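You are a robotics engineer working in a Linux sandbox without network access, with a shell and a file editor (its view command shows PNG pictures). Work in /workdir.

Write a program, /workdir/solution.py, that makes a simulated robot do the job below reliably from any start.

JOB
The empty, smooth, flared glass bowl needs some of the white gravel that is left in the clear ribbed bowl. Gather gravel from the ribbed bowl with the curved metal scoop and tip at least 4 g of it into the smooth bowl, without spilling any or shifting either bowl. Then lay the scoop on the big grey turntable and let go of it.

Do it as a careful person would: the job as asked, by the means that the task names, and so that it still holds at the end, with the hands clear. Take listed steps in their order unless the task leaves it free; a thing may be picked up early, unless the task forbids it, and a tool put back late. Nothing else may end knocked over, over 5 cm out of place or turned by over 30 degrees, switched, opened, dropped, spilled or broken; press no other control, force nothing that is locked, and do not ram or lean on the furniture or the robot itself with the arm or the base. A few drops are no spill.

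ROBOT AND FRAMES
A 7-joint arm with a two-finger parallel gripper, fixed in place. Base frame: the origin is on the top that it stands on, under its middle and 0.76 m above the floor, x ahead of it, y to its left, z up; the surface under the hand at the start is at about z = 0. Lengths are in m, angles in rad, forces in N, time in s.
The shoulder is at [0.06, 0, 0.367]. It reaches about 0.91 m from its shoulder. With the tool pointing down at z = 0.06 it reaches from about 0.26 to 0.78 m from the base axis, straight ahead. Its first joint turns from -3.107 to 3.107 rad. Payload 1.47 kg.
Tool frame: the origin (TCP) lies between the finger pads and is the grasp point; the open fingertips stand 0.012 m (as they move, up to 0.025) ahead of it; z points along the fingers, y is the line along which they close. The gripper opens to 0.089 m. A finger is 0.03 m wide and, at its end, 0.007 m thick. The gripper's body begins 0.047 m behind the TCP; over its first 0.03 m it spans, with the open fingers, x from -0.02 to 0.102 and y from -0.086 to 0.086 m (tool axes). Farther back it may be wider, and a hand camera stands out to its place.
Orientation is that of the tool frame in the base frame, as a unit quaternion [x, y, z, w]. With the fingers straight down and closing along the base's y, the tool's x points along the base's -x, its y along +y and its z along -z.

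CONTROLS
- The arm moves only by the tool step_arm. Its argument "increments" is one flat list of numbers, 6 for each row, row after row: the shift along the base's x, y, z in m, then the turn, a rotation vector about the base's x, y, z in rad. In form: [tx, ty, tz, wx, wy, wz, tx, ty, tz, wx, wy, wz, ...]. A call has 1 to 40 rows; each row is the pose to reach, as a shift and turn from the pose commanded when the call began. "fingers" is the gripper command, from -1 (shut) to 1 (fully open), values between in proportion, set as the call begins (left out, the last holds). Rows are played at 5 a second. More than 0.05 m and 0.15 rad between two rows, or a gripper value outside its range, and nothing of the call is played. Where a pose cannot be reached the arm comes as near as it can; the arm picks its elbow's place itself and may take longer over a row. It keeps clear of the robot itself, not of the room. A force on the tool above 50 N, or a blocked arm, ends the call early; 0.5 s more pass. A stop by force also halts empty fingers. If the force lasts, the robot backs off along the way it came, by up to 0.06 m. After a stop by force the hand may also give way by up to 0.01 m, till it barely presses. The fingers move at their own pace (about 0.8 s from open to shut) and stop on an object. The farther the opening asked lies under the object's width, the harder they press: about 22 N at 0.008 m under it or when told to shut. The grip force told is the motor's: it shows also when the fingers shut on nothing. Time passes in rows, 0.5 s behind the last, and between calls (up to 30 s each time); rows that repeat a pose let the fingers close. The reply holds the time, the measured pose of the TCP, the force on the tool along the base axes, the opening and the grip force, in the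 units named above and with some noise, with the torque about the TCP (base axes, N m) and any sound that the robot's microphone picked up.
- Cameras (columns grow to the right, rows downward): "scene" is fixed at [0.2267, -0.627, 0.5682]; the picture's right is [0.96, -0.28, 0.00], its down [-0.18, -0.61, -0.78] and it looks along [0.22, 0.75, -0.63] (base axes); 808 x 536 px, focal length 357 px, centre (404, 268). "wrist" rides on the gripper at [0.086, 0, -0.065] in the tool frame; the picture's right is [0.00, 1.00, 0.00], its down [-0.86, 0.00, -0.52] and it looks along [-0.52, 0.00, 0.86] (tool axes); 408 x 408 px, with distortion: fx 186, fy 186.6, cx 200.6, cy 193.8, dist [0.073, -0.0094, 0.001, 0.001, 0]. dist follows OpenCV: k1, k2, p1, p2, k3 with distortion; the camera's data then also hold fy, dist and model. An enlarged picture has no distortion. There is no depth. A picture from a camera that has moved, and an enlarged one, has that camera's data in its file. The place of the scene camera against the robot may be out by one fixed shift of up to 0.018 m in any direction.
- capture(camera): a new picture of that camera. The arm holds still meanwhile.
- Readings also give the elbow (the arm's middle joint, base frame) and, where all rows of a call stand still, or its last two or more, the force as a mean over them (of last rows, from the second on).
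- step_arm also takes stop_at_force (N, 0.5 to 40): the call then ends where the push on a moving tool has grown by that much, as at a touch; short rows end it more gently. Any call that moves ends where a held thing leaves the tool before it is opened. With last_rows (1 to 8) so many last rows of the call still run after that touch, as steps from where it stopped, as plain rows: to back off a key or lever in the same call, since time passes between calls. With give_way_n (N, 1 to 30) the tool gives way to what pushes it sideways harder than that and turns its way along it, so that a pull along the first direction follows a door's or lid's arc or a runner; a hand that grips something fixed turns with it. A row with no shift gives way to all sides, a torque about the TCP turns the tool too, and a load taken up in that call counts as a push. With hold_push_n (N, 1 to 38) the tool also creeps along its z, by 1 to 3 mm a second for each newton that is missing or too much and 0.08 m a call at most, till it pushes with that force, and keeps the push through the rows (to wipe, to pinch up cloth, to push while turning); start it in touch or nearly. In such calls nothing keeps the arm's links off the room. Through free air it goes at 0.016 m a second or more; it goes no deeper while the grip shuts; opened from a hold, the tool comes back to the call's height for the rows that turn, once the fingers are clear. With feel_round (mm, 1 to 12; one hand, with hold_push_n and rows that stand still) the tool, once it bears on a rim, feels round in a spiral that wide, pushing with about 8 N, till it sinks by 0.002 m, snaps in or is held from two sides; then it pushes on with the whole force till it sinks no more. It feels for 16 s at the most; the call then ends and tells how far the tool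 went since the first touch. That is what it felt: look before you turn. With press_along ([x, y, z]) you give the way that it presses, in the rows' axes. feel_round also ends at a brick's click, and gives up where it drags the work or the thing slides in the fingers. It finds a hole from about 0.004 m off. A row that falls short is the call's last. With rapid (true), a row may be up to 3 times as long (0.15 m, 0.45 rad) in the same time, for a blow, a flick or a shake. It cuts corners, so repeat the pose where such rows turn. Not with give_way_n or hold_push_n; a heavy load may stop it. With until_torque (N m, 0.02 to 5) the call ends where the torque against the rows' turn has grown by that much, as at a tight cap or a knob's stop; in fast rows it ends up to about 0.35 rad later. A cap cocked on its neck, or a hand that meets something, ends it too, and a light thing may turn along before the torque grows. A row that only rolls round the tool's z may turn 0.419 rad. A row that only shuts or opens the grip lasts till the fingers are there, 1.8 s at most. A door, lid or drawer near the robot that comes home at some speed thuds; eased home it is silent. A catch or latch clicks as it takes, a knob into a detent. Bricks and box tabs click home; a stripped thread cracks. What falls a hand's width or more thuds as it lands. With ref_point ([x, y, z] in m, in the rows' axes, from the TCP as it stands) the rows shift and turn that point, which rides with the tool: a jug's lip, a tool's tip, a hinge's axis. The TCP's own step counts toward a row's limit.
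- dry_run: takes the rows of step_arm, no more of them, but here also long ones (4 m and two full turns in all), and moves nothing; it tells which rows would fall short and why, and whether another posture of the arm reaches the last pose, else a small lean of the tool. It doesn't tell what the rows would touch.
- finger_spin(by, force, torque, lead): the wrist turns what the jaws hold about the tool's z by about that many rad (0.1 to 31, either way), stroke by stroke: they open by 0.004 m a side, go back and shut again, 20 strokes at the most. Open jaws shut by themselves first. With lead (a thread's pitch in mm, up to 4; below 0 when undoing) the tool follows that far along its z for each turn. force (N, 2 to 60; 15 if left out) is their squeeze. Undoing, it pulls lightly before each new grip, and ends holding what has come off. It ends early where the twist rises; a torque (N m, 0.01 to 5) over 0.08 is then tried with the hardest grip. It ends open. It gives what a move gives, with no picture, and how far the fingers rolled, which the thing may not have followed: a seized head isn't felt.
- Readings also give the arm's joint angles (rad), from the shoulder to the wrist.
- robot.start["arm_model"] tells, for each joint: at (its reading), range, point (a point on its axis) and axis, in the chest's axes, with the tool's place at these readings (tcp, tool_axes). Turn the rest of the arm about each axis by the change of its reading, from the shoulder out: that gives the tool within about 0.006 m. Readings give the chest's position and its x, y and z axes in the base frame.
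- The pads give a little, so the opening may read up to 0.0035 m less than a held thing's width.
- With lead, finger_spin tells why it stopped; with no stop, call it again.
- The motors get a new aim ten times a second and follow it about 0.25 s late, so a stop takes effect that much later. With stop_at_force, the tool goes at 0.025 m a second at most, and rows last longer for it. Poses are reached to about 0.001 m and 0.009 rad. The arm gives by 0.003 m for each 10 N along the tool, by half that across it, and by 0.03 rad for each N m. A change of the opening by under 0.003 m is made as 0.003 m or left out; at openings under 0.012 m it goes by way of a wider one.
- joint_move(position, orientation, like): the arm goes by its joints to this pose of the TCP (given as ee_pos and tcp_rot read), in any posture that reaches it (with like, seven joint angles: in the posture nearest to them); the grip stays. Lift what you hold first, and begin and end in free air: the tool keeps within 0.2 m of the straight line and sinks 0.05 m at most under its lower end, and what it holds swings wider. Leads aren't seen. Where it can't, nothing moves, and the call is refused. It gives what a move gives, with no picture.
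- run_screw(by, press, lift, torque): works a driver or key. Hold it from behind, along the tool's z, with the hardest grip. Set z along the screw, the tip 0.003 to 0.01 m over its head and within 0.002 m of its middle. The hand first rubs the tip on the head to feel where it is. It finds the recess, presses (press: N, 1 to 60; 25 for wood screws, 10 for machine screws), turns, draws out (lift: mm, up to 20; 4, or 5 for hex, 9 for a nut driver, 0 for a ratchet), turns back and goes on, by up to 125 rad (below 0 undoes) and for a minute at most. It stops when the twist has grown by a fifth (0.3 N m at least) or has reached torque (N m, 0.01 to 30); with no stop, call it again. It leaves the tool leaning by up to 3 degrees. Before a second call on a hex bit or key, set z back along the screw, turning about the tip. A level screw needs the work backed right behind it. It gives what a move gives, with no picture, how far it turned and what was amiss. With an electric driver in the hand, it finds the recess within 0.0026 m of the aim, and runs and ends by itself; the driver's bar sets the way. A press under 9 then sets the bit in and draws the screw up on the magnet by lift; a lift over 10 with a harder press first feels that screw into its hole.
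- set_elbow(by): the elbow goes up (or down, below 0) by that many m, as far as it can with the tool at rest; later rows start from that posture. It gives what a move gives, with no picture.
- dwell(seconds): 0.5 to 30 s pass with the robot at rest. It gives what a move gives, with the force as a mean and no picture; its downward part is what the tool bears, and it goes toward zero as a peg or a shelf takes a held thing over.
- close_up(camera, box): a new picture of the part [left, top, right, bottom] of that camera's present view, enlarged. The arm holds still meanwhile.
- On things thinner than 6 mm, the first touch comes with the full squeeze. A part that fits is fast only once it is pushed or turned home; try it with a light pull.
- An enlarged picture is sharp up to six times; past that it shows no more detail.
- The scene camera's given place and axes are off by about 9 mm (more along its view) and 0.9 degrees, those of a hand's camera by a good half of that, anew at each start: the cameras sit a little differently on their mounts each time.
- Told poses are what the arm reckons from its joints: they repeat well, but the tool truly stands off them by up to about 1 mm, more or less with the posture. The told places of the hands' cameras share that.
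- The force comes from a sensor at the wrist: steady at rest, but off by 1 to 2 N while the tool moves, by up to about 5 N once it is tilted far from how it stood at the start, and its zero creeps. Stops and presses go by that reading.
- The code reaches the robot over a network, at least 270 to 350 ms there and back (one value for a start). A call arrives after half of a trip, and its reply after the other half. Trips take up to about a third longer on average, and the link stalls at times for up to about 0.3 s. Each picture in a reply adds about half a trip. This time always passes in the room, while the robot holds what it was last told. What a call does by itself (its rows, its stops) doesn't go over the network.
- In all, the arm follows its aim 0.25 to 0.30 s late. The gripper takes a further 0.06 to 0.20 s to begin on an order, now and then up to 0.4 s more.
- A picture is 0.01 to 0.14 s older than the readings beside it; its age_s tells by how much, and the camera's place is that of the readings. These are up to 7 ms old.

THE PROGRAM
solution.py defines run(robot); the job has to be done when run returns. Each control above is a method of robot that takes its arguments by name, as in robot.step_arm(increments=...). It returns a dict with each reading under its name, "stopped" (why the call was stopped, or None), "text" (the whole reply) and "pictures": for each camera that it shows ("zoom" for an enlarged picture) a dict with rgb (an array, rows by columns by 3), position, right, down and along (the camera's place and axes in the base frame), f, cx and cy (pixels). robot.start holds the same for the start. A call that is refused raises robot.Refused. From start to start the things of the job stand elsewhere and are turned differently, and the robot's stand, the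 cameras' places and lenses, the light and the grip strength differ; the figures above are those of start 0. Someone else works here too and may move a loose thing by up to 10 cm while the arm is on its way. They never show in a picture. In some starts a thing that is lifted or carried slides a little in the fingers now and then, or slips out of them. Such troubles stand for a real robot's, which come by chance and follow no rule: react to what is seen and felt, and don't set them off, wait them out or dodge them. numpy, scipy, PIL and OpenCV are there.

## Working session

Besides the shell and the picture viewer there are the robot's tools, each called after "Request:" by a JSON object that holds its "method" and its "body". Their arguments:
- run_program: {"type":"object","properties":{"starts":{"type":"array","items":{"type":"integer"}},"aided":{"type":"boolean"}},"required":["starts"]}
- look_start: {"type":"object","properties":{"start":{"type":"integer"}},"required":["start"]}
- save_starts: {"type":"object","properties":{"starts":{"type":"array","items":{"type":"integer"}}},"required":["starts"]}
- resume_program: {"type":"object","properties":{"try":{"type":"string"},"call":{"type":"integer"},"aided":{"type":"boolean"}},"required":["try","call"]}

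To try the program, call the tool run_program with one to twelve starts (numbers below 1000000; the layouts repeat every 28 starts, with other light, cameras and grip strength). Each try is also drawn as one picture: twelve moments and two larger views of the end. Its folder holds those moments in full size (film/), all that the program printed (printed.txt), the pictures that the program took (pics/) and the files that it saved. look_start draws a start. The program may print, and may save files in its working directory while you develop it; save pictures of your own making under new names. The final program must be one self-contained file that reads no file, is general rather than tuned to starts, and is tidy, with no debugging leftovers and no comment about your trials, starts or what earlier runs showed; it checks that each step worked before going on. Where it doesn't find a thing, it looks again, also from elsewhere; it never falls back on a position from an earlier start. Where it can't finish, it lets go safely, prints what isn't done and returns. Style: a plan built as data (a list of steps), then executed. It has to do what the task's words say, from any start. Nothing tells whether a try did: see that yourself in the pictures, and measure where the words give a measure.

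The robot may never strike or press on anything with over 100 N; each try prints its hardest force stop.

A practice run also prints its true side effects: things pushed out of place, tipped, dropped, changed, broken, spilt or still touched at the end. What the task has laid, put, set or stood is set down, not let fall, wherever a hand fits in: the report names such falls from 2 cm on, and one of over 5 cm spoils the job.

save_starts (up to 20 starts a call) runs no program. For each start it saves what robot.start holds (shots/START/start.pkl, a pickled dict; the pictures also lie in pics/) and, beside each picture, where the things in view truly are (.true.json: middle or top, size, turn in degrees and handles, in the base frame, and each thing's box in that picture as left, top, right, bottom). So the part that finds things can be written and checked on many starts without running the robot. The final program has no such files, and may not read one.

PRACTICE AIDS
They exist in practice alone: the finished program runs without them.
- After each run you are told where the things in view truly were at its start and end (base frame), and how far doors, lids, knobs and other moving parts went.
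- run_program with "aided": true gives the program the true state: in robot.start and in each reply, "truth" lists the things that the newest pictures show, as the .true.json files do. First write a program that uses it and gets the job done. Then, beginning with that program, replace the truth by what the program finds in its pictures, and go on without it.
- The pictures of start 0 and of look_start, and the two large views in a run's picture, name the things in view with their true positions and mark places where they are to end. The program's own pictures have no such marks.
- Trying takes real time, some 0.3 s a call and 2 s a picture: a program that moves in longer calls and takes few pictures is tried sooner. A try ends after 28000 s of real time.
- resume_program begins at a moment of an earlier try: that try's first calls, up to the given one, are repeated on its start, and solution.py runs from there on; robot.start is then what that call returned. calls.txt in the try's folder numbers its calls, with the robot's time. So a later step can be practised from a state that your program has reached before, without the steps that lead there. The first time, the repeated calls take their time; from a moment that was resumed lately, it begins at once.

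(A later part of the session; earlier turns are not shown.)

```bash
cd /workdir/dev; wc -l p*.py; cat build.sh; cat p1_geom.py
```

```text
  137 p1_geom.py
  249 p2_old.py
  354 p2_vision.py
  249 p3_plan.py
  153 p4_legs.py
  480 p5_job.py
  313 p5_old.py
 1935 total
#!/bin/bash
cd /workdir/dev; cat p1_geom.py p3_plan.py p4_legs.py p2_vision.py p5_job.py "$@" > ../solution.py; python3 -m py_compile ../solution.py && wc -l ../solution.py
from contextlib import suppress
from dataclasses import dataclass
from functools import partial

import cv2
import numpy as np
from scipy.optimize import least_squares
from scipy.spatial.transform import Rotation

rad = np.radians


class Failed(Exception):
    """A step didn't work."""


class ScoopLost(Failed):
    """The scoop is no longer in the fingers."""


# ---------------------------------------------------------------- the things

@dataclass(frozen=True)
class Thing:
    """A thing's size and looks.

    Its outline has to agree with a picture by sure to be recognised, and by near to be followed to a new place.
    grain bounds how grainy its middle looks.
    """
    name: str
    radius: float
    height: float
    sure: float
    near: float
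    grain: tuple = None


RIBBED = Thing("ribbed bowl", 0.107, 0.087, 0.65, 0.72, (0.025, 1.0))
FLARED = Thing("smooth bowl", 0.089, 0.093, 0.8, 0.66)
TURNTABLE = Thing("turntable", 0.118, 0.027, 0.6, 0.6, (0.0, 0.015))
SCOOP = Thing("scoop", 0.11, 0.035, 0.77, 0.69)
THINGS = (RIBBED, TURNTABLE, FLARED, SCOOP)

PEBBLE_RADIUS = 0.004
PEBBLE_GRAMS = 0.85
WANTED_GRAMS = 4.0

# Scoop frame: x from the handle to the lip, z up, origin under the middle of its length.
SCOOP_LIP = np.array([0.1095, 0.0, 0.0])
HANDLE_HEIGHT = 0.025


# ---------------------------------------------------------------- poses

def turn(axis, angle):
    """Rotation matrices about the x (0), y (1) or z (2) axis."""
    angle = np.asarray(angle, float)
    i, j = (axis + 1) % 3, (axis + 2) % 3
    out = np.zeros(angle.shape + (3, 3))
    out[..., axis, axis] = 1
    out[..., i, i] = out[..., j, j] = np.cos(angle)
    out[..., j, i] = np.sin(angle)
    out[..., i, j] = -np.sin(angle)
    return out


def pose(rotation, position):
    out = np.zeros(np.shape(rotation)[:-2] + (4, 4))
    out[..., :3, :3] = rotation
    out[..., :3, 3] = position
    out[..., 3, 3] = 1
    return out


def carry_points(frame, points):
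    """Points given in a frame, in that frame's parent."""
    return points @ np.swapaxes(frame[..., :3, :3], -1, -2) + frame[..., None, :3, 3]


def heading(angle):
    return np.stack([np.cos(angle), np.sin(angle)], -1)


def wrap(angle):
    return (angle + np.pi) % (2 * np.pi) - np.pi


def leaning_tool(lean):
    """Tool axes with the camera on the +x side and the fingers leaning that way from straight down."""
    return turn(1, -lean) @ np.diag([1.0, -1.0, -1.0])


def key_pose(key):
    """A key is (x, y, z, azimuth, forward tilt, leftward tilt): the pose of the scoop's lip."""
    key = np.asarray(key, float)
    side = np.arctan2(key[..., 5], key[..., 4])
    tilt = np.hypot(key[..., 4], key[..., 5])
    return pose(turn(2, key[..., 3] + side) @ turn(1, tilt) @ turn(2, -side), key[..., :3])


def grip_at(x, z, lean):
    """The tool's pose in the lip's frame when its TCP is at (x, z) of the scoop."""
    return pose(leaning_tool(lean), np.array([x, 0.0, z]) - SCOOP_LIP)


def key_steps(keys, grip, pace):
    """Tool poses along one or many lines of keys. A pace is the longest (shift, turn) of a step; each stretch may have its own."""
    keys = np.asarray(keys, float)
    out = []
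    for i, (shift, angle) in enumerate(np.broadcast_to(pace, (keys.shape[-2] - 1, 2))):
        a, b = keys[..., i, :], keys[..., i + 1, :]
        probe = key_pose([a + (b - a) * t for t in np.linspace(0, 1, 9)]) @ grip
        length = np.linalg.norm(np.diff(probe[..., :3, 3], axis=0), axis=-1).sum(0).max()
        length = max(length, np.linalg.norm((b - a)[..., :3], axis=-1).max())
        swing = np.linalg.norm((b - a)[..., 3:], axis=-1).max()
        count = max(1, int(np.ceil(max(length / shift, swing / angle))))
        out += [key_pose(a + (b - a) * k / count) @ grip for k in range(1, count + 1)]
    return out


def pose_key(frame):
    """The key of a pose of the lip."""
    up = frame[:3, 2]
    way, tilt = np.arctan2(up[1], up[0]), np.arccos(np.clip(up[2], -1, 1))
    level = turn(2, way) @ turn(1, -tilt) @ turn(2, -way) @ frame[:3, :3]
    azimuth = np.arctan2(level[1, 0], level[0, 0])
    return np.r_[frame[:3, 3], azimuth, tilt * heading(way - azimuth)]


def pose_steps(first, last, shift, angle):
    """Poses on the straight way from the first to the last, no farther apart than shift and angle."""
    move = last[:3, 3] - first[:3, 3]
    spin = Rotation.from_matrix(last[:3, :3] @ first[:3, :3].T).as_rotvec()
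    count = max(1, int(np.ceil(max(np.linalg.norm(move) / shift, np.linalg.norm(spin) / angle))))
    return [pose(Rotation.from_rotvec(share * spin).as_matrix() @ first[:3, :3], first[:3, 3] + share * move)
            for share in np.arange(1, count + 1) / count]
```

```bash
cd /workdir/dev; cat p3_plan.py p4_legs.py
```

```text
# ---------------------------------------------------------------- the arm and the room

# Balls (x, y, z, radius) in the tool frame that cover the hand, its camera, the last link and the fingers' knuckles.
HAND_BALLS = np.array([
    [0, 0.03, -0.07, 0.026], [0, -0.03, -0.07, 0.026], [0, 0, -0.115, 0.045],
    [-0.043, 0, -0.118, 0.03], [0.092, 0, -0.075, 0.025],
    [0, 0, -0.165, 0.05], [0, 0, -0.24, 0.058], [0, 0.062, -0.05, 0.018], [0, -0.062, -0.05, 0.018]])
CAMERA_BALL = 4
FINGER_BALLS = np.array([[0, 0.035, 0, 0.025], [0, -0.035, 0, 0.025]])
WRIST_RADIUS = 0.058
LINK_RADIUS = 0.065


def gap_to_segment(points, a, b):
    ab = (b - a)[:, None]
    t = np.clip(((points - a[:, None]) * ab).sum(-1) / (ab * ab).sum(-1), 0, 1)
    return np.linalg.norm(points - a[:, None] - t[..., None] * ab, axis=-1)


def gap_to_prism(side, above):
    """Distance to an upright solid, from how far a point is beside it and above it."""
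    return np.hypot(np.maximum(side, 0), np.maximum(above, 0)) + np.minimum(np.maximum(side, above), 0)


class Room:
    """What the arm has to keep off: its stand, the table, the round things and the clutter behind them."""

    def __init__(self, places, scene_camera):
        self.places = {thing: place for thing, place in places.items() if thing is not SCOOP}
        self.scene_camera = scene_camera
        self.row = None
        if RIBBED in places and TURNTABLE in places:
            along = places[TURNTABLE] - places[RIBBED]
            along = along / np.linalg.norm(along)
            back = np.array([-along[1], along[0]])
            self.row = (places[TURNTABLE], along, back * np.sign(back @ places[TURNTABLE]))

    def stand_gap(self, points):
        x, y, z = np.moveaxis(points, -1, 0)
        plate = gap_to_prism(gap_to_prism(np.abs(x) - 0.14, np.abs(y - 0.045) - 0.17), z - 0.1)
        return np.minimum(plate, np.hypot(x + 0.1, y - 0.17) - 0.035)

    def gap_on_table(self, points):
        """How far points on the table are from the things, the stand and the bounds of the free strip."""
        xy = points[..., :2]
        origin, along, back = self.row
        behind = (xy - origin) @ back
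        gaps = [np.linalg.norm(xy - place, axis=-1) - thing.radius for thing, place in self.places.items()]
        return np.min(gaps + [self.stand_gap(points), 0.42 + behind, -behind, 0.16 - (xy - origin) @ along], axis=0)

    def gap(self, points):
        xy, z = points[..., :2], points[..., 2]
        gaps = [z, self.stand_gap(points), np.linalg.norm(points - self.scene_camera, axis=-1) - 0.06]
        for thing, place in self.places.items():
            gaps.append(gap_to_prism(np.linalg.norm(xy - place, axis=-1) - thing.radius, z - thing.height))
        if self.row is None:
            far = np.linalg.norm(xy, axis=-1)
            gaps += [z - 0.25, gap_to_prism(0.55 - far, z - 0.42), 0.69 - far]
        else:
            origin, along, back = self.row
            past, behind = (xy - origin) @ along, (xy - origin) @ back
            gaps += [gap_to_prism(0.12 - behind, z - 0.13), gap_to_prism(0.16 - behind, z - 0.24),
                     gap_to_prism(0.13 - past, z - 0.05), 0.42 - behind,
                     gap_to_prism(gap_to_prism(0.1 - behind, 0.2 - past), z - 0.45)]
        return np.min(gaps, axis=0)


class Kinematics:
    """The arm's model, for many postures at once. It follows a path with the least joint motion."""

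    def __init__(self, start):
        model = start["arm_model"]
        chest = pose(np.array(start["chest axes"]).T, start["chest position"])
        self.zero = np.array(model["at"])
        self.low, self.high = np.array(model["range"]).T
        self.points = carry_points(chest, np.array(model["point"]))
        self.axes = np.array(model["axis"]) @ chest[:3, :3].T
        self.axes /= np.linalg.norm(self.axes, axis=1, keepdims=True)
        self.cross = np.swapaxes(np.cross(self.axes[:, None], np.eye(3)), 1, 2)
        self.tool = chest @ pose(Rotation.from_matrix(np.array(model["tool_axes"]).T).as_matrix(), model["tcp"])

    def forward(self, joints):
        angle = (joints - self.zero)[..., None, None]
        spins = np.eye(3) + np.sin(angle) * self.cross + (1 - np.cos(angle)) * (self.cross @ self.cross)
        rotation, shift = np.tile(np.eye(3), (len(joints), 1, 1)), np.zeros((len(joints), 3))
        points, axes = [], []
        for i in range(7):
            points.append(rotation @ self.points[i] + shift)
            axes.append(rotation @ self.axes[i])
            rotation = rotation @ spins[:, i]
            shift = points[-1] - rotation @ self.points[i]
        return pose(rotation, shift) @ self.tool, np.stack(points, 1), np.stack(axes, 1)

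    @staticmethod
    def miss(tool, aim):
        spin = aim[..., :3, :3] @ np.swapaxes(tool[:, :3, :3], 1, 2)
        axis = np.stack([spin[:, 2, 1] - spin[:, 1, 2], spin[:, 0, 2] - spin[:, 2, 0], spin[:, 1, 0] - spin[:, 0, 1]], 1)
        size = np.linalg.norm(axis, axis=1, keepdims=True) + 1e-9
        angle = np.arctan2(size, np.trace(spin, axis1=1, axis2=2)[:, None] - 1)
        return np.concatenate([aim[..., :3, 3] - tool[:, :3, 3], 0.3 * angle * axis / size], 1)

    def approach(self, joints, aim, rounds):
        for _ in range(rounds):
            tool, points, axes = self.forward(joints)
            jacobian = np.concatenate([np.cross(axes, tool[:, None, :3, 3] - points), 0.3 * axes], 2)
            square = np.swapaxes(jacobian, 1, 2) @ jacobian + 1e-4 * np.eye(6)
            step = (jacobian @ np.linalg.solve(square, self.miss(tool, aim)[..., None]))[..., 0]
            step /= np.maximum(1, np.abs(step).max(1, keepdims=True) / 0.5)
            joints = np.clip(joints + step, self.low, self.high)
        return joints

    def ease(self, joints, aim, room):
        """How much room to spare each posture has at the aim: 0 is none, 1 is plenty."""
        tool, points, axes = self.forward(joints)
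        shoulder, elbow, wrist = points[:, 1], points[:, 3], points[:, 5]
        ends = np.concatenate([carry_points(tool, HAND_BALLS[:, :3]),
                               np.stack([wrist + 0.03 * axes[:, 5], wrist - 0.03 * axes[:, 5]], 1)], 1)
        radii = np.r_[HAND_BALLS[:, 3], WRIST_RADIUS, WRIST_RADIUS]
        links = np.stack([elbow + t * (wrist - elbow) for t in (0, 0.25, 0.5, 0.75)], 1)
        foot = shoulder - [0, 0, 0.27]
        own = np.minimum(gap_to_segment(ends, foot, shoulder), gap_to_segment(ends, shoulder, elbow))
        forearm = gap_to_segment(ends[:, [CAMERA_BALL]], elbow, wrist)[:, 0]
        return np.min([
            (room.gap(ends) - radii).min(1) / 0.02,
            (room.gap(links).min(1) - LINK_RADIUS) / 0.05,
            ((own - radii).min(1) - 0.085) / 0.04,
            (gap_to_segment(links[:, 2:], foot, shoulder).min(1) - 0.085 - LINK_RADIUS) / 0.04,
            (forearm - 0.085) / 0.03,
            (np.minimum(joints - self.low, self.high - joints).min(1) - 0.08) / 0.3,
            (joints[:, 3] - 0.6) / 0.35,
            (elbow[:, 2] - 0.33) / 0.08,
            (0.003 - np.linalg.norm(self.miss(tool, aim), axis=1)) / 0.002], axis=0)

    def free_ease(self, joints, room, load):
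        """The ease in free air, where the balls that stand for the fingers or their load count too."""
        tool, points, _ = self.forward(joints)
        balls = carry_points(tool, load[:, :3])
        shoulder, elbow, wrist = points[:, 1], points[:, 3], points[:, 5]
        own = np.min([gap_to_segment(balls, a, b) for a, b in
                      ((shoulder - [0, 0, 0.27], shoulder), (shoulder, elbow), (elbow, wrist))], axis=0)
        return np.min([self.ease(joints, tool, room), ((room.gap(balls) - load[:, 3]).min(1) - 0.02) / 0.03,
                       ((own - load[:, 3]).min(1) - 0.09) / 0.04], axis=0)

    def line_ease(self, first, last, room, load):
        """The least ease on straight lines in joint space; a tight end doesn't count against its line."""
        first, last = np.broadcast_arrays(first, last)
        share = np.linspace(0, 1, int(np.abs(last - first).max() / 0.12) + 3)[:, None, None]
        ease = self.free_ease((first + share * (last - first)).reshape(-1, 7), room, load).reshape(len(share), -1)
        return (ease + np.maximum(0, 0.4 - np.minimum(ease[0], ease[-1]))).min(0)

    def way(self, first, last, room, load):
        """Postures that lead from the first to the last one, straight or by way of a high one."""
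        if self.line_ease(first[None], last[None], room, load)[0] > 0.2:
            return [last]
        random = np.random.default_rng(1)
        vias = first + random.uniform(0.2, 0.8, (1500, 1)) * (last - first)
        vias += random.normal(size=(1500, 7)) * random.uniform(0.1, 0.9, (1500, 1))
        vias = vias[self.free_ease(vias, room, load) > 0.7]
        vias = vias[np.argsort(np.linalg.norm(vias - first, axis=1) + np.linalg.norm(vias - last, axis=1))]
        for some in (vias[:40], vias[40:160]):
            if len(some):
                clear = np.minimum(self.line_ease(first, some, room, load), self.line_ease(some, last, room, load))
                if clear.max() > 0.2:
                    return [some[np.argmax(clear > 0.2)], last]
        return None

    def follow(self, joints, aims, room):
        """The last postures, the least ease on the way, and how far the joints went."""
        ease, travel = np.full(len(joints), np.inf), np.zeros(len(joints))
        for aim in aims:
            moved = self.approach(joints, aim, 2)
            step = np.abs(moved - joints).max(1)
            joints, travel = moved, travel + step
            ease = np.min([ease, self.ease(joints, aim, room), (0.6 - step) / 0.25], axis=0)
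        return joints, ease, travel

    def postures(self, aims, room, tries=40):
        """Distinct clear postures at each of the aims, with the index of their aim and their ease."""
        which = np.repeat(np.arange(len(aims)), tries)
        spread = np.random.default_rng(0).uniform(-1, 1, (len(which), 7))
        joints = np.array([0, 0.3, 0, 1.9, 0, 0.5, 0]) + spread * [0.9, 0.6, 1.2, 0.8, 2.8, 1.6, 2.8]
        joints[:, 0] += np.arctan2(aims[which, 1, 3], aims[which, 0, 3])
        joints = self.approach(np.clip(joints, self.low, self.high), aims[which], 25)
        ease = self.ease(joints, aims[which], room)
        keep = distinct(np.flatnonzero(ease > 0), ease, np.c_[which, np.round(joints / 0.7)])
        return joints[keep], which[keep], ease[keep]


def distinct(indices, worth, kinds):
    """The best index of each kind, best first."""
    indices = indices[np.argsort(-worth[indices], kind="stable")]
    return indices[np.sort(np.unique(kinds[indices], axis=0, return_index=True)[1])]


@dataclass
class Route:
    """A way for the scoop in a grip through some legs: the first and last posture, and the keys of each leg."""
    grip: np.ndarray
    first: np.ndarray
    last: np.ndarray
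    key: np.ndarray
    ease: float
    cost: float = 0.0
    legs: tuple = ()

    @property
    def worth(self):
        return min(self.ease, 1.0) - self.cost


def ease_of(routes):
    return routes[0].ease if routes else -1.0


def routes_from(kinematics, room, grip, keys, near, tries=30):
    """Routes that begin at the keys in any clear posture; those far from the posture near cost more."""
    keys = np.array(keys)
    joints, which, ease = kinematics.postures(key_pose(keys) @ grip, room, tries)
    return [Route(grip, q, q, keys[i], e, 0.05 * np.linalg.norm(q - near)) for q, i, e in zip(joints, which, ease)]


def extend_routes(kinematics, room, routes, leg, width=60):
    """Go on from each route by each option of a leg, and keep the best of those that are clear.

    leg(key) lists its options as (cost, keys), all with the same number of keys.
    """
    options = [(route, *option) for route in routes for option in leg(route.key)]
    if not options:
        return []
    grip = routes[0].grip
    keys = np.array([np.vstack([route.key, line]) for route, _, line in options])
    joints = np.array([route.last for route, *_ in options])
    ease, travel = np.array([route.ease for route, *_ in options]), np.zeros(len(options))
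    alive = np.arange(len(options))
    for i in range(keys.shape[1] - 1):
        aims = key_steps(keys[alive, i:i + 2], grip, (0.05, 0.16))
        joints[alive], spare, moved = kinematics.follow(joints[alive], aims, room)
        ease[alive] = np.minimum(ease[alive], spare)
        travel[alive] += moved
        alive = alive[ease[alive] > 0]
        if not len(alive):
            return []
    longer = [Route(grip, route.first, joints[i], keys[i, -1], ease[i], route.cost + cost + 0.015 * travel[i],
                    route.legs + (keys[i],))
              for i in alive for route, cost, _ in [options[i]]]
    kinds = np.c_[np.round(keys[alive, -1, 3:] / 0.1), np.round(joints[alive] / 0.7)]
    best = distinct(np.arange(len(longer)), np.array([route.worth for route in longer]), kinds)
    return [longer[i] for i in best[:width]]


# ---------------------------------------------------------------- the scoop's paths

OPEN = 0.089


@dataclass(frozen=True)
class Hold:
    """A way to take the scoop: the tool's pose in the lip's frame, the opening before, and the gaps that it shuts to."""
    grip: np.ndarray
    opening: float = OPEN
    gaps: tuple = (0.05, 0.08)


def turning_hold(x, lean, roll, side=0, **options):
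    """A hold at x along the scoop; with a roll of 180 the camera is on the handle's side."""
    axis = np.array([x, 0, HANDLE_HEIGHT]) - SCOOP_LIP
    axes = turn(0, rad(side)) @ leaning_tool(rad(lean)) @ turn(2, rad(roll))
    return Hold(pose(axes, axis - (0.009 if side else 0.007 if lean else 0.003) * axes[:, 2]), **options)


# The round handle pivots between flat pads and slips past their edges. So the working hold takes the scoop
# across the back of its blade, where it balances, with the handle's end just under the hand.
WORKING_GRIP = grip_at(-0.003, 0.026, rad(47))
WORKING_HOLD = Hold(WORKING_GRIP)
# Holds that only serve to turn the scoop on the table, the best first.
TURNING_HOLDS = (
    [turning_hold(0.01, lean, roll) for lean, roll in ((0, 0), (25, 0), (0, 180), (-25, 180))]
    + [turning_hold(-0.085, lean, roll, opening=0.055, gaps=(0.014, 0.025))
       for lean, roll in ((25, 0), (0, 0), (-20, 180), (0, 180), (45, 0), (-40, 180))]
    + [turning_hold(-0.08, 0, roll, side, opening=0.04, gaps=(0.014, 0.025)) for side in (20, -20) for roll in (0, 180)])
SCOOP_BALLS = np.c_[carry_points(np.linalg.inv(WORKING_GRIP), np.array([[x, 0, 0.018] for x in (-0.025, -0.065, -0.11, -0.2)])),
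                    [0.04, 0.04, 0.055, 0.025]]
SCOOP_CORNERS = np.array([[0, 0, 0], [-0.02, 0.038, 0], [-0.02, -0.038, 0], [-0.075, 0.038, 0], [-0.075, -0.038, 0],
                          [-0.13, 0.038, 0], [-0.13, -0.038, 0], [-0.175, 0, 0], [-0.22, 0, 0]])
HOVER = 0.09
CARRY_HEIGHT = 0.16
CARRY_TILT = rad(-4)
AZIMUTHS = rad(np.arange(-180, 180, 15))

# Ways of the edge that cuts through the top of the gravel, as (past the bowl's middle, height, tilt).
STEEP_CUT = [(-0.03, 0.078, 66), (-0.03, 0.038, 66), (0.02, 0.034, 60), (0.045, 0.043, 36), (0.055, 0.065, 15)]
SLANT_CUT = [(-0.03, 0.078, 55), (-0.03, 0.038, 55), (0.02, 0.034, 50), (0.045, 0.043, 33), (0.055, 0.065, 14)]
SIDE_CUT = [(-0.03, 0.078, 70), (-0.025, 0.039, 70), (0.02, 0.036, 64), (0.04, 0.05, 48), (0.05, 0.075, 26)]
# A stroke is (cost, its bearing to the left of the scoop, its cut). Sideways strokes reach farther.
STROKES = [(0, 0, STEEP_CUT), (0.1, 0, SLANT_CUT)] + [(0.006 * abs(side), side, SIDE_CUT) for side in (35, -35, 45, -45)]
# The way of the edge that the gravel runs over, as (tilt, height).
TIPPING = [(0, 0.16), (40, 0.135), (80, 0.105), (125, 0.09)]


def level_key(middle, azimuth, height):
    """The key of a level scoop whose middle is at the given place."""
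    return np.r_[middle + SCOOP_LIP[0] * heading(azimuth), height, azimuth, 0, 0]


def scoop_place(key):
    return np.r_[key[:2] - SCOOP_LIP[0] * heading(key[3]), key[3]]


def carry_key(lip, azimuth):
    return np.r_[lip, CARRY_HEIGHT, azimuth, CARRY_TILT, 0]


def with_height(key, height):
    return np.r_[key[:2], height, key[3:]]


def go_over(place, turns):
    """The leg that takes the level scoop straight over a place, unless that leads close by the robot's base."""
    def leg(key):
        free = np.linalg.norm(np.linspace(key[:2], place), axis=1).min() > 0.2
        return [(0.05 * abs(by), [carry_key(place, key[3] + by)]) for by in turns if free]
    return leg


def lower_onto(middle, floor):
    """The leg that takes the scoop over a place, sets it down level there, and raises the hand."""
    return lambda key: [(0.05 * abs(by), [level_key(middle, key[3] + by, height) for height in (0.135, floor, 0.135)])
                        for by in AZIMUTHS]


def edge_key(edge, point, azimuth, tilt, side):
    """The key that puts a point of the blade's edge at a point of the room, with the scoop tilted toward a bearing."""
    attitude = np.r_[azimuth, rad(tilt) * heading(side)]
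    return np.r_[point - key_pose(np.r_[0, 0, 0, attitude])[:3, :3] @ edge, attitude]


def stroke_through(bowl, deeper):
    """The leg that draws the scoop through the gravel and lifts it out level."""
    def leg(key):
        azimuth, options = key[3], []
        for cost, side, cut in STROKES:
            sine, way = np.sin(rad(side)), azimuth + rad(side)
            edge = np.array([-0.024 * sine ** 2, 0.039 * sine, 0.007 + 0.019 * sine ** 2])
            middle = bowl + 0.006 * sine * heading(way - np.pi / 2)
            keys = [edge_key(edge, np.r_[middle + past * heading(way), height - deeper], azimuth, tilt, rad(side))
                    for past, height, tilt in cut]
            out = np.r_[bowl + 0.06 * heading(azimuth), 0.115, azimuth, 0, 0]
            options.append((cost, [with_height(keys[0], 0.125), *keys, out, carry_key(out[:2], azimuth)]))
        return options
    return leg


def tip_into(bowl):
    """The leg that tips the scoop over a bowl, ahead or to a side, and then lifts it away."""
    def leg(key):
        options = []
        for side in rad([0, 35, -35, 60, -60]):
            edge = np.array([-0.008, 0.033 * np.sin(side), 0.028])
            for drift in rad([0, 45, -45]):
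                keys = [edge_key(edge, np.r_[bowl, height], key[3] + drift * (tilt / TIPPING[-1][0]) ** 2, tilt, side)
                        for tilt, height in TIPPING]
                options.append((0.1 * abs(side) + 0.05 * abs(drift), [*keys, with_height(keys[-1], 0.16)]))
        return options
    return leg


def down_and_up(low, high):
    """The leg that lowers the scoop, or the hand that is to take it, and raises it again."""
    return lambda key: [(0, [with_height(key, low), with_height(key, high)])]


def slide_keys(middle, azimuth, shift, by):
    """The scoop's way just over the table, as it shifts and turns about its middle."""
    return np.array([level_key(middle + np.sqrt(share) * shift, azimuth + share * by, 0.006)
                     for share in np.linspace(0, 1, 9) ** 1.5])


def better_rests(kinematics, room, middle, azimuth):
    """Near ways over the table, as (cost, keys), that end where the working grip has plenty of room."""
    shifts = [np.zeros(2)] + [far * heading(way) for far in (0.04, 0.08, 0.13, 0.19) for way in AZIMUTHS[::2]]
    moves = [(shift, by) for shift in shifts for by in rad(np.arange(-180, 181, 20))]
    ways = np.array([slide_keys(middle, azimuth, *move) for move in moves])
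    points = carry_points(key_pose(ways), SCOOP_CORNERS)
    gaps = room.gap_on_table(points).min(2)
    free = np.flatnonzero((gaps.min(1) > np.minimum(gaps[:, 0] - 0.003, 0.018)) & (gaps[:, -1] > 0.035))
    if not len(free):
        return []
    rests = key_pose([with_height(ways[i, -1], 0) for i in free]) @ WORKING_GRIP
    joints, which, ease = kinematics.postures(rests, room, tries=10)
    lifts = [pose(np.eye(3), [0, 0, height]) @ rests[which] for height in np.linspace(0, CARRY_HEIGHT, 4)[1:]]
    best = np.zeros(len(free))
    np.maximum.at(best, which, np.minimum(ease, kinematics.follow(joints, lifts, room)[1]))
    costs = [(2 * np.linalg.norm(moves[i][0]) + 0.08 * abs(moves[i][1]) + 1 - min(spare, 1), i)
             for i, spare in zip(free, best) if spare > 0.6]
    return [(cost, ways[i]) for cost, i in sorted(costs)[:60]]


def slide_along(ways):
    """The leg that moves the scoop along one of the ways, sets it down and raises the hand."""
    return lambda key: [(cost, [*way, with_height(way[-1], 0), with_height(way[-1], HOVER)]) for cost, way in ways]
```

```bash
cd /workdir/dev; cat p5_job.py
```

```text
# ---------------------------------------------------------------- moving

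SLOW, GENTLE, STEADY, BRISK, FAST = (0.007, 0.045), (0.013, 0.07), (0.016, 0.065), (0.03, 0.12), (0.042, 0.135)


def finger_command(gap):
    return float(np.clip(2 * gap / OPEN - 1, -1, 1))


class Arm:
    """The robot's moves, each of them checked."""

    def __init__(self, robot):
        self.robot = robot
        self.reading = robot.start
        self.kinematics = Kinematics(robot.start)
        self.holding = None

    @property
    def joints(self):
        return np.array(self.reading["joint angles"])

    @property
    def tool(self):
        return pose(Rotation.from_quat(self.reading["tcp_rot"]).as_matrix(), self.reading["ee_pos"])

    @property
    def balls(self):
        return SCOOP_BALLS if self.holding else FINGER_BALLS

    def has(self, hold):
        return hold.gaps[0] < self.reading["finger_gap"] < hold.gaps[1]

    def note(self, reading):
        self.reading = reading
        if self.holding and not self.has(self.holding):
            self.holding = None
            raise ScoopLost("the scoop has left the fingers")

    def try_rows(self, aims, **options):
        """Go through the tool poses, and tell whether the last one was reached."""
        for first in range(0, len(aims), 40):
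            now = self.tool
            rows = [np.r_[aim[:3, 3] - now[:3, 3], Rotation.from_matrix(aim[:3, :3] @ now[:3, :3].T).as_rotvec()]
                    for aim in aims[first:first + 40]]
            self.note(self.robot.step_arm(increments=np.ravel(rows).tolist(), **options))
            if self.reading["stopped"]:
                return False
        return np.linalg.norm(Kinematics.miss(self.tool[None], aims[-1])) < 0.012

    def try_keys(self, keys, grip, pace, **options):
        """Go from where the tool is to the first key, and on along the others."""
        aims = pose_steps(self.tool, key_pose(keys[0]) @ grip, *np.ravel(pace)[:2]) + key_steps(keys, grip, pace)
        return self.try_rows(aims, **options)

    def along(self, keys, grip, pace, **options):
        if not self.try_keys(keys, grip, pace, **options):
            raise Failed(f"the arm stopped short ({self.reading['stopped'] or 'out of reach'})")

    def rise_to(self, height):
        aim = self.tool
        if aim[2, 3] < height:
            aim[2, 3] = height
            self.try_rows(pose_steps(self.tool, aim, *BRISK))

    def open_to(self, gap):
        self.holding = None
        self.try_rows([self.tool], fingers=finger_command(gap))

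    def close(self, hold):
        self.open_to(0)
        if not self.has(hold):
            raise Failed("the fingers missed the scoop")
        self.holding = hold

    def swing(self, last, piece=0.9):
        """Go by the joints to a posture, in pieces short enough to keep to the straight line between the postures."""
        first = self.joints
        count = int(np.ceil(np.abs(last - first).max() / piece))
        for joints in np.linspace(first, last, count + 1)[1:]:
            tool = self.kinematics.forward(joints[None])[0][0]
            try:
                self.note(self.robot.joint_move(position=tool[:3, 3].tolist(), like=joints.tolist(),
                                                orientation=Rotation.from_matrix(tool[:3, :3]).as_quat().tolist()))
            except self.robot.Refused:
                if piece > 0.3:
                    self.swing(joints, piece / 4)
                elif not self.try_rows(pose_steps(self.tool, tool, *BRISK)):
                    raise Failed("the arm found no way there")
            if self.reading["stopped"]:
                raise Failed(f"the arm was stopped ({self.reading['stopped']})")

    def travel(self, goal, room):
        """Go to a posture if there is a clear way, and tell whether there was."""
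        way = self.kinematics.way(self.joints, goal, room, self.balls)
        for posture in way or []:
            self.swing(posture)
        return way is not None


# ---------------------------------------------------------------- the job

# A look is (the place looked at, the camera's height, the ways that it may face).
SURVEY = ([(0.62 * heading(way), 0.56, way + rad([0, 20, -20])) for way in rad([20, -25, 65])]
          + [(far * heading(rad(way)), 0.56, AZIMUTHS[::2])
             for far, way in ((0.75, 45), (0.75, 0), (0.42, 40), (0.42, -45), (0.45, 90), (0.42, 0), (0.75, 80))])
CARRY_TURNS = rad(np.arange(-120, 121, 20))
ROOMY = 0.35
CLEAR_HEIGHT = 0.26


class Job:
    """What is known of the table, and the steps of the job."""

    def __init__(self, robot):
        self.arm = Arm(robot)
        self.kinematics = self.arm.kinematics
        self.eyes = Eyes(self.arm)
        self.places = {}
        self.sought = set(THINGS)
        self.load = 0
        self.grams_seen = 0.0
        self.grams_added = 0.0
        self.short_strokes = 0

    # What is known

    @property
    def room(self):
        return Room(self.places, self.eyes.scene_camera)

    @property
    def served(self):
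        """Whether the smooth bowl holds enough, with a margin for pebbles miscounted."""
        return self.grams_seen + self.grams_added >= 1.25 * WANTED_GRAMS

    @property
    def laid(self):
        return (not self.arm.holding and SCOOP not in self.sought
                and np.linalg.norm(self.places[SCOOP][:2] - self.places[TURNTABLE]) < 0.05)

    @property
    def needs_scoop(self):
        return not self.arm.holding and not (self.served and self.laid)

    @property
    def needs_stroke(self):
        return not self.served and not self.load

    @property
    def sits_well(self):
        """Whether the scoop has slid so little that it is safe in the fingers for a stroke and the tipping."""
        _, _, droop, _, roll = np.abs(self.eyes.slide)
        return droop < rad(10) and roll < rad(19)

    def floor_at(self, place):
        on_turntable = TURNTABLE in self.places and np.linalg.norm(place[:2] - self.places[TURNTABLE]) < TURNTABLE.radius
        return TURNTABLE.height if on_turntable else 0.0

    def scoop_key(self, height):
        scoop = self.places[SCOOP]
        return level_key(scoop[:2], scoop[2], self.floor_at(scoop) + height)

    # Getting about

    def routes(self, grip, legs, starts=None, tries=30):
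        """Clear routes through the legs, from one of the starting keys or else from where the arm is."""
        joints, room = self.arm.joints, self.room
        if starts is None:
            routes = [Route(grip, joints, joints, pose_key(self.arm.tool @ np.linalg.inv(grip)), 1.0)]
        else:
            routes = routes_from(self.kinematics, room, grip, starts, joints, tries)
        for leg in legs:
            routes = extend_routes(self.kinematics, room, routes, leg)
        return routes

    def upright_routes(self, legs, starts=None):
        """Routes for the scoop as it sits in the fingers. The hand undoes as much of its roll as it has room for."""
        axis, roll = axis_in_tool(self.eyes.slide[None])[0], self.eyes.slide[4]
        best = []
        for share in (0, 0.5, 1):
            left = share * np.clip(roll, -rad(20), rad(20))
            best = max(best, self.routes(np.linalg.inv(axis @ rolled(-left) @ LIP_FROM_AXIS), legs, starts), key=ease_of)
            if ease_of(best) > 0.2:
                break
        return best

    def begin(self, routes):
        """Travel to the start of the best route that can be got to, and return that route."""
        for route in routes[:8]:
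            if self.arm.travel(route.first, self.room):
                return route
        raise Failed("there is no clear way")

    def look_at(self, place, height=0.42, ways=AZIMUTHS[::2]):
        """Point the hand's camera down at a place, with the fingers and a held scoop out of the line of sight."""
        way, back = (part.ravel() for part in np.meshgrid(ways, [0, 0.1, 0.2]))
        turns = turn(2, way) @ leaning_tool(rad(-5 if self.arm.holding else 25) + np.arctan2(back, height))
        cameras = np.c_[place[:2] - back[:, None] * heading(way), np.full(len(way), height)]
        joints, which, _ = self.kinematics.postures(pose(turns, cameras - turns @ WRIST_CAMERA), self.room, 12)
        ease = self.kinematics.free_ease(joints, self.room, self.arm.balls)
        worth = np.minimum(ease, 0.8) - 0.1 * np.linalg.norm(joints - self.arm.joints, axis=1) - 2 * back[which]
        return any(self.arm.travel(joints[i], self.room) for i in np.argsort(-worth)[:6] if ease[i] > 0)

    # Looking

    def see(self, thing, leeway=np.inf, at_a_glance=False):
        """Bring a thing's place up to date, and return the view.

        It is a failure if the thing has moved by more than the leeway, or, unless a glance will do, if it isn't seen.
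        """
        view, before = self.eyes.table_view(), self.places[thing]
        floor, least = (self.floor_at(before), 0.5) if thing is SCOOP else (0.0, 0.25)
        place = self.eyes.follow(view, thing, before, least, floor)
        if place is None:
            if at_a_glance or view.share_seen(outline_at(thing, before, floor)) < least:
                return view
            self.sought.add(thing)
            raise Failed(f"the {thing.name} isn't seen where it was")
        self.places[thing] = place
        if np.linalg.norm(place[:2] - before[:2]) + 0.1 * np.abs(wrap(place[2:] - before[2:])).sum() > leeway:
            if not self.load:
                self.sought.add(thing)
            raise Failed(f"the {thing.name} has moved")
        return view

    def see_from_above(self, thing):
        if not self.look_at(self.places[thing]):
            raise Failed(f"the {thing.name} can't be looked at")
        return self.see(thing)

    def looks(self, leads):
        """Where to look: where the sought things were last seen, then all over the table, following up leads."""
        yield from [(self.places[thing], 0.48) for thing in THINGS if thing in self.sought and thing in self.places]
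        for i, look in enumerate(SURVEY):
            yield look
            for thing in THINGS:
                if i >= 2 and thing in self.sought and thing in leads:
                    yield leads.pop(thing)[0], 0.48

    def find_things(self):
        self.arm.rise_to(CLEAR_HEIGHT if self.places else 0.4)
        leads = {}
        for look in self.looks(leads):
            if self.look_at(*look):
                view = self.eyes.table_view()
                for thing in [thing for thing in THINGS if thing in self.sought]:
                    place, agreement = self.eyes.identify(view, thing, self.floor_at)
                    if agreement >= thing.sure:
                        self.places[thing] = place
                        self.sought.remove(thing)
                    elif agreement > leads.get(thing, (None, 0.8 * thing.sure))[1]:
                        leads[thing] = place, agreement
            if not self.sought:
                return
        raise Failed("not seen: " + ", ".join(thing.name for thing in THINGS if thing in self.sought))

    # Taking the scoop

    def grasp(self, hold):
        """From over the scoop, bring the open fingers down round it, looking on the way, and shut them."""
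        for height, opening in ((0.05, OPEN), (0.0, hold.opening)):
            self.see(SCOOP, leeway=0.025)
            self.arm.along([self.scoop_key(height)], hold.grip, STEADY, stop_at_force=8, fingers=finger_command(opening))
        self.arm.close(hold)

    def taking_routes(self):
        floor = self.floor_at(self.places[SCOOP])
        return self.routes(WORKING_GRIP, [down_and_up(floor, CARRY_HEIGHT)], [self.scoop_key(HOVER)], tries=100)

    def present_scoop(self):
        """If the working hold has no room where the scoop lies, turn and shift the scoop on the table."""
        scoop = self.places[SCOOP]
        if self.floor_at(scoop) or any(route.ease > ROOMY for route in self.taking_routes()):
            return
        legs = [down_and_up(0, 0.006), slide_along(better_rests(self.kinematics, self.room, scoop[:2], scoop[2]))]
        ways = [(route.worth - 0.06 * i, i, route) for i, hold in enumerate(TURNING_HOLDS)
                for route in self.routes(hold.grip, legs, [self.scoop_key(HOVER)])[:1]]
        if not ways:
            return
        _, i, route = max(ways)
        hold, keys = TURNING_HOLDS[i], self.begin([route]).legs[1]
        self.grasp(hold)
        self.arm.along(keys[1:-1], hold.grip, STEADY)
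        self.places[SCOOP] = scoop_place(keys[-1])
        self.arm.open_to(hold.opening)
        self.arm.along(keys[-1:], hold.grip, BRISK)
        self.arm.open_to(OPEN)

    def take_scoop(self):
        """Shut the fingers on the scoop, see that it sits well in them, and lift it."""
        routes = self.taking_routes()
        onward = routes
        for leg in [] if self.served else self.gravel_legs(AZIMUTHS)[:2]:
            onward = extend_routes(self.kinematics, self.room, onward, leg)
        self.begin([route for route in onward if route.ease > ROOMY][:4] + routes)
        self.grasp(WORKING_HOLD)
        self.eyes.slide = np.zeros(5)
        if not self.eyes.watch_blade(self.eyes.view()) or not self.sits_well:
            self.arm.open_to(OPEN)
            raise Failed("the scoop sits badly in the fingers")
        self.arm.along([with_height(self.scoop_key(0), 0.13)], WORKING_GRIP, STEADY)

    # Moving the gravel

    def gravel_legs(self, turns):
        ribbed, flared = self.places[RIBBED], self.places[FLARED]
        return [go_over(ribbed, turns), stroke_through(ribbed, deeper=0.004 * min(self.short_strokes, 2)),
                go_over(flared, CARRY_TURNS), tip_into(flared)]

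    def bring_scoop(self):
        """Bring the scoop level over the gravel: straight there, or else in a posture that has more room."""
        routes = self.upright_routes(self.gravel_legs(AZIMUTHS))
        if ease_of(routes) < ROOMY:
            starts = [carry_key(self.places[RIBBED], way) for way in AZIMUTHS]
            routes = max(routes, self.upright_routes(self.gravel_legs([0]), starts), key=ease_of)
        route = self.begin(routes)
        if not np.allclose(*route.legs[0]):
            self.arm.along(route.legs[0], route.grip, FAST)
        self.see(RIBBED, leeway=0.025)

    def gather(self):
        """Draw the scoop through the top of the gravel, gently enough to leave the bowl in its place."""
        if not self.sits_well:
            raise Failed("the scoop has slid in the fingers")
        route = self.begin(self.upright_routes(self.gravel_legs(rad([0, 10, -10]))))
        keys, grip = route.legs[1], route.grip
        self.load = 1
        self.arm.along(keys[:4], grip, [FAST, BRISK, SLOW])
        if not self.arm.try_keys(keys[3:5], grip, SLOW, stop_at_force=7):
            stuck = pose_key(self.arm.tool @ np.linalg.inv(grip))
            keys[4:6, :2] = stuck[:2]
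            keys[4:6, 2] += 0.005
        self.arm.along(keys[4:], grip, [GENTLE, GENTLE, STEADY, STEADY])
        self.load = self.eyes.count_load()
        if not self.load:
            self.short_strokes += 1
            raise Failed("the scoop came up empty")

    def tip_over(self, bowl):
        """Carry the gravel level to a bowl, and tip it in from just over the rim."""
        before = self.places[bowl]
        route = self.begin(self.upright_routes([go_over(before, CARRY_TURNS), tip_into(before)]))
        keys, grip = route.legs[1], route.grip
        self.arm.along([route.legs[0][0], *keys[:3]], grip, BRISK)
        self.see(bowl, leeway=0.02)
        keys[:, :2] += self.places[bowl] - before
        self.arm.along([*keys[2:5], *[keys[4]] * 3], grip, BRISK)
        for _ in range(2):
            if not self.eyes.count_load():
                break
            self.arm.try_rows([key_pose(with_height(keys[4], keys[4, 2] + up)) @ grip for up in (0.015, 0, 0.015, 0, 0, 0)])
        self.load = 0
        self.arm.along(keys[5:], grip, BRISK)

    def tip(self):
        """Tip the load into the smooth bowl. A heap has a good quarter more pebbles than show."""
        grams = 1.25 * PEBBLE_GRAMS * self.load
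        self.tip_over(FLARED)
        self.grams_added += grams

    def tip_back(self):
        self.tip_over(RIBBED)

    def measure(self):
        view = self.see_from_above(FLARED)
        self.grams_seen = PEBBLE_GRAMS * self.eyes.count_pebbles(view, self.places[FLARED])
        self.grams_added = 0.0
        if not self.served:
            self.short_strokes += 1
            raise Failed(f"only about {self.grams_seen:.0f} g show in the smooth bowl")

    # Putting the scoop down

    def set_down(self, middle):
        """Lower the level scoop till it touches, open the fingers and draw the hand up."""
        floor = self.floor_at(middle)
        routes = self.routes(WORKING_GRIP, [lower_onto(middle, floor)])
        if ease_of(routes) < ROOMY:
            starts = [level_key(middle, way, CARRY_HEIGHT) for way in AZIMUTHS]
            routes = max(routes, self.routes(WORKING_GRIP, [lower_onto(middle, floor)], starts), key=ease_of)
        start, over, key, _ = self.begin(routes).legs[0]
        self.arm.along([start, over, with_height(key, floor + 0.03)], WORKING_GRIP, [FAST, BRISK])
        if floor:
            self.see(TURNTABLE, leeway=0.02)
        self.arm.try_keys([with_height(key, floor - 0.004)], WORKING_GRIP, SLOW, stop_at_force=3)
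        if (self.arm.tool @ np.linalg.inv(WORKING_GRIP))[2, 3] > floor + 0.012:
            raise Failed("the scoop met something on the way down")
        self.places[SCOOP] = scoop_place(key)
        self.arm.open_to(OPEN)
        self.arm.rise_to(CLEAR_HEIGHT)

    def lay_scoop(self):
        self.set_down(self.places[TURNTABLE])

    def put_back(self):
        self.set_down(self.places[SCOOP][:2])

    def check_scoop(self):
        self.see_from_above(SCOOP)
        if not self.laid:
            raise Failed("the scoop doesn't lie on the turntable")

    # When something has gone wrong

    def recover(self, trouble):
        """Draw the hand up. Unless it has the scoop in the working hold, open it and count the scoop as lost."""
        if isinstance(trouble, ScoopLost):
            self.places[SCOOP] = np.r_[self.arm.tool[:2, 3], 0]
        if self.arm.holding is WORKING_HOLD:
            self.arm.rise_to(0.2)
            return
        self.load = 0
        self.sought.add(SCOOP)
        self.arm.open_to(max(self.arm.reading["finger_gap"] + 0.01, 0.05))
        self.arm.rise_to(CLEAR_HEIGHT)
        self.arm.open_to(OPEN)


@dataclass(frozen=True)
class Step:
    aim: str
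    action: callable
    needed: callable = lambda job: True


PLAN = [
    Step("tip the gravel back, to be free to look round", Job.tip_back, lambda job: job.load and job.sought),
    Step("put the scoop back, to take it anew", Job.put_back,
         lambda job: job.arm.holding and job.needs_stroke and not job.sits_well),
    Step("find the things", Job.find_things, lambda job: job.sought),
    Step("turn the scoop to the hand", Job.present_scoop, lambda job: job.needs_scoop),
    Step("take the scoop", Job.take_scoop, lambda job: job.needs_scoop),
    Step("bring the scoop to the ribbed bowl", Job.bring_scoop, lambda job: job.needs_stroke),
    Step("gather gravel from the ribbed bowl", Job.gather, lambda job: job.needs_stroke),
    Step("tip the gravel into the smooth bowl", Job.tip, lambda job: job.load),
    Step("see whether the smooth bowl needs more", Job.measure, lambda job: not job.served),
    Step("lay the scoop on the turntable", Job.lay_scoop, lambda job: job.arm.holding),
    Step("see that the smooth bowl holds enough", Job.measure, lambda job: job.grams_added),
    Step("see that the scoop lies on the turntable", Job.check_scoop),
]
GIVING_UP = [
    Step("tip the gravel back", Job.tip_back, lambda job: job.load),
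    Step("lay the scoop on the turntable", Job.lay_scoop, lambda job: job.arm.holding),
    Step("put the scoop back on the table", Job.put_back, lambda job: job.arm.holding),
]
ROUNDS = 14


def carry_out(job, steps):
    """Do the steps that are still needed, in their order, and tell whether all of them worked."""
    troubles = Failed, job.arm.robot.Refused
    for step in steps:
        try:
            if step.needed(job):
                step.action(job)
        except troubles as trouble:
            print(f"Could not {step.aim}: {trouble}.")
            try:
                job.recover(trouble)
            except troubles as further:
                with suppress(*troubles):
                    job.recover(further)
            return False
    return True


def run(robot):
    job = Job(robot)
    if any(carry_out(job, PLAN) for _ in range(ROUNDS)):
        print(f"Done: about {job.grams_seen:.0f} g of gravel show in the smooth bowl, and the scoop lies on the turntable.")
        return
    for step in GIVING_UP:
        carry_out(job, [step])
    if not job.served:
        print(f"Not done: only about {job.grams_seen:.0f} g of gravel were seen in the smooth bowl.")
    if not job.laid:
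        print("Not done: the scoop has not been seen to lie on the turntable.")
```

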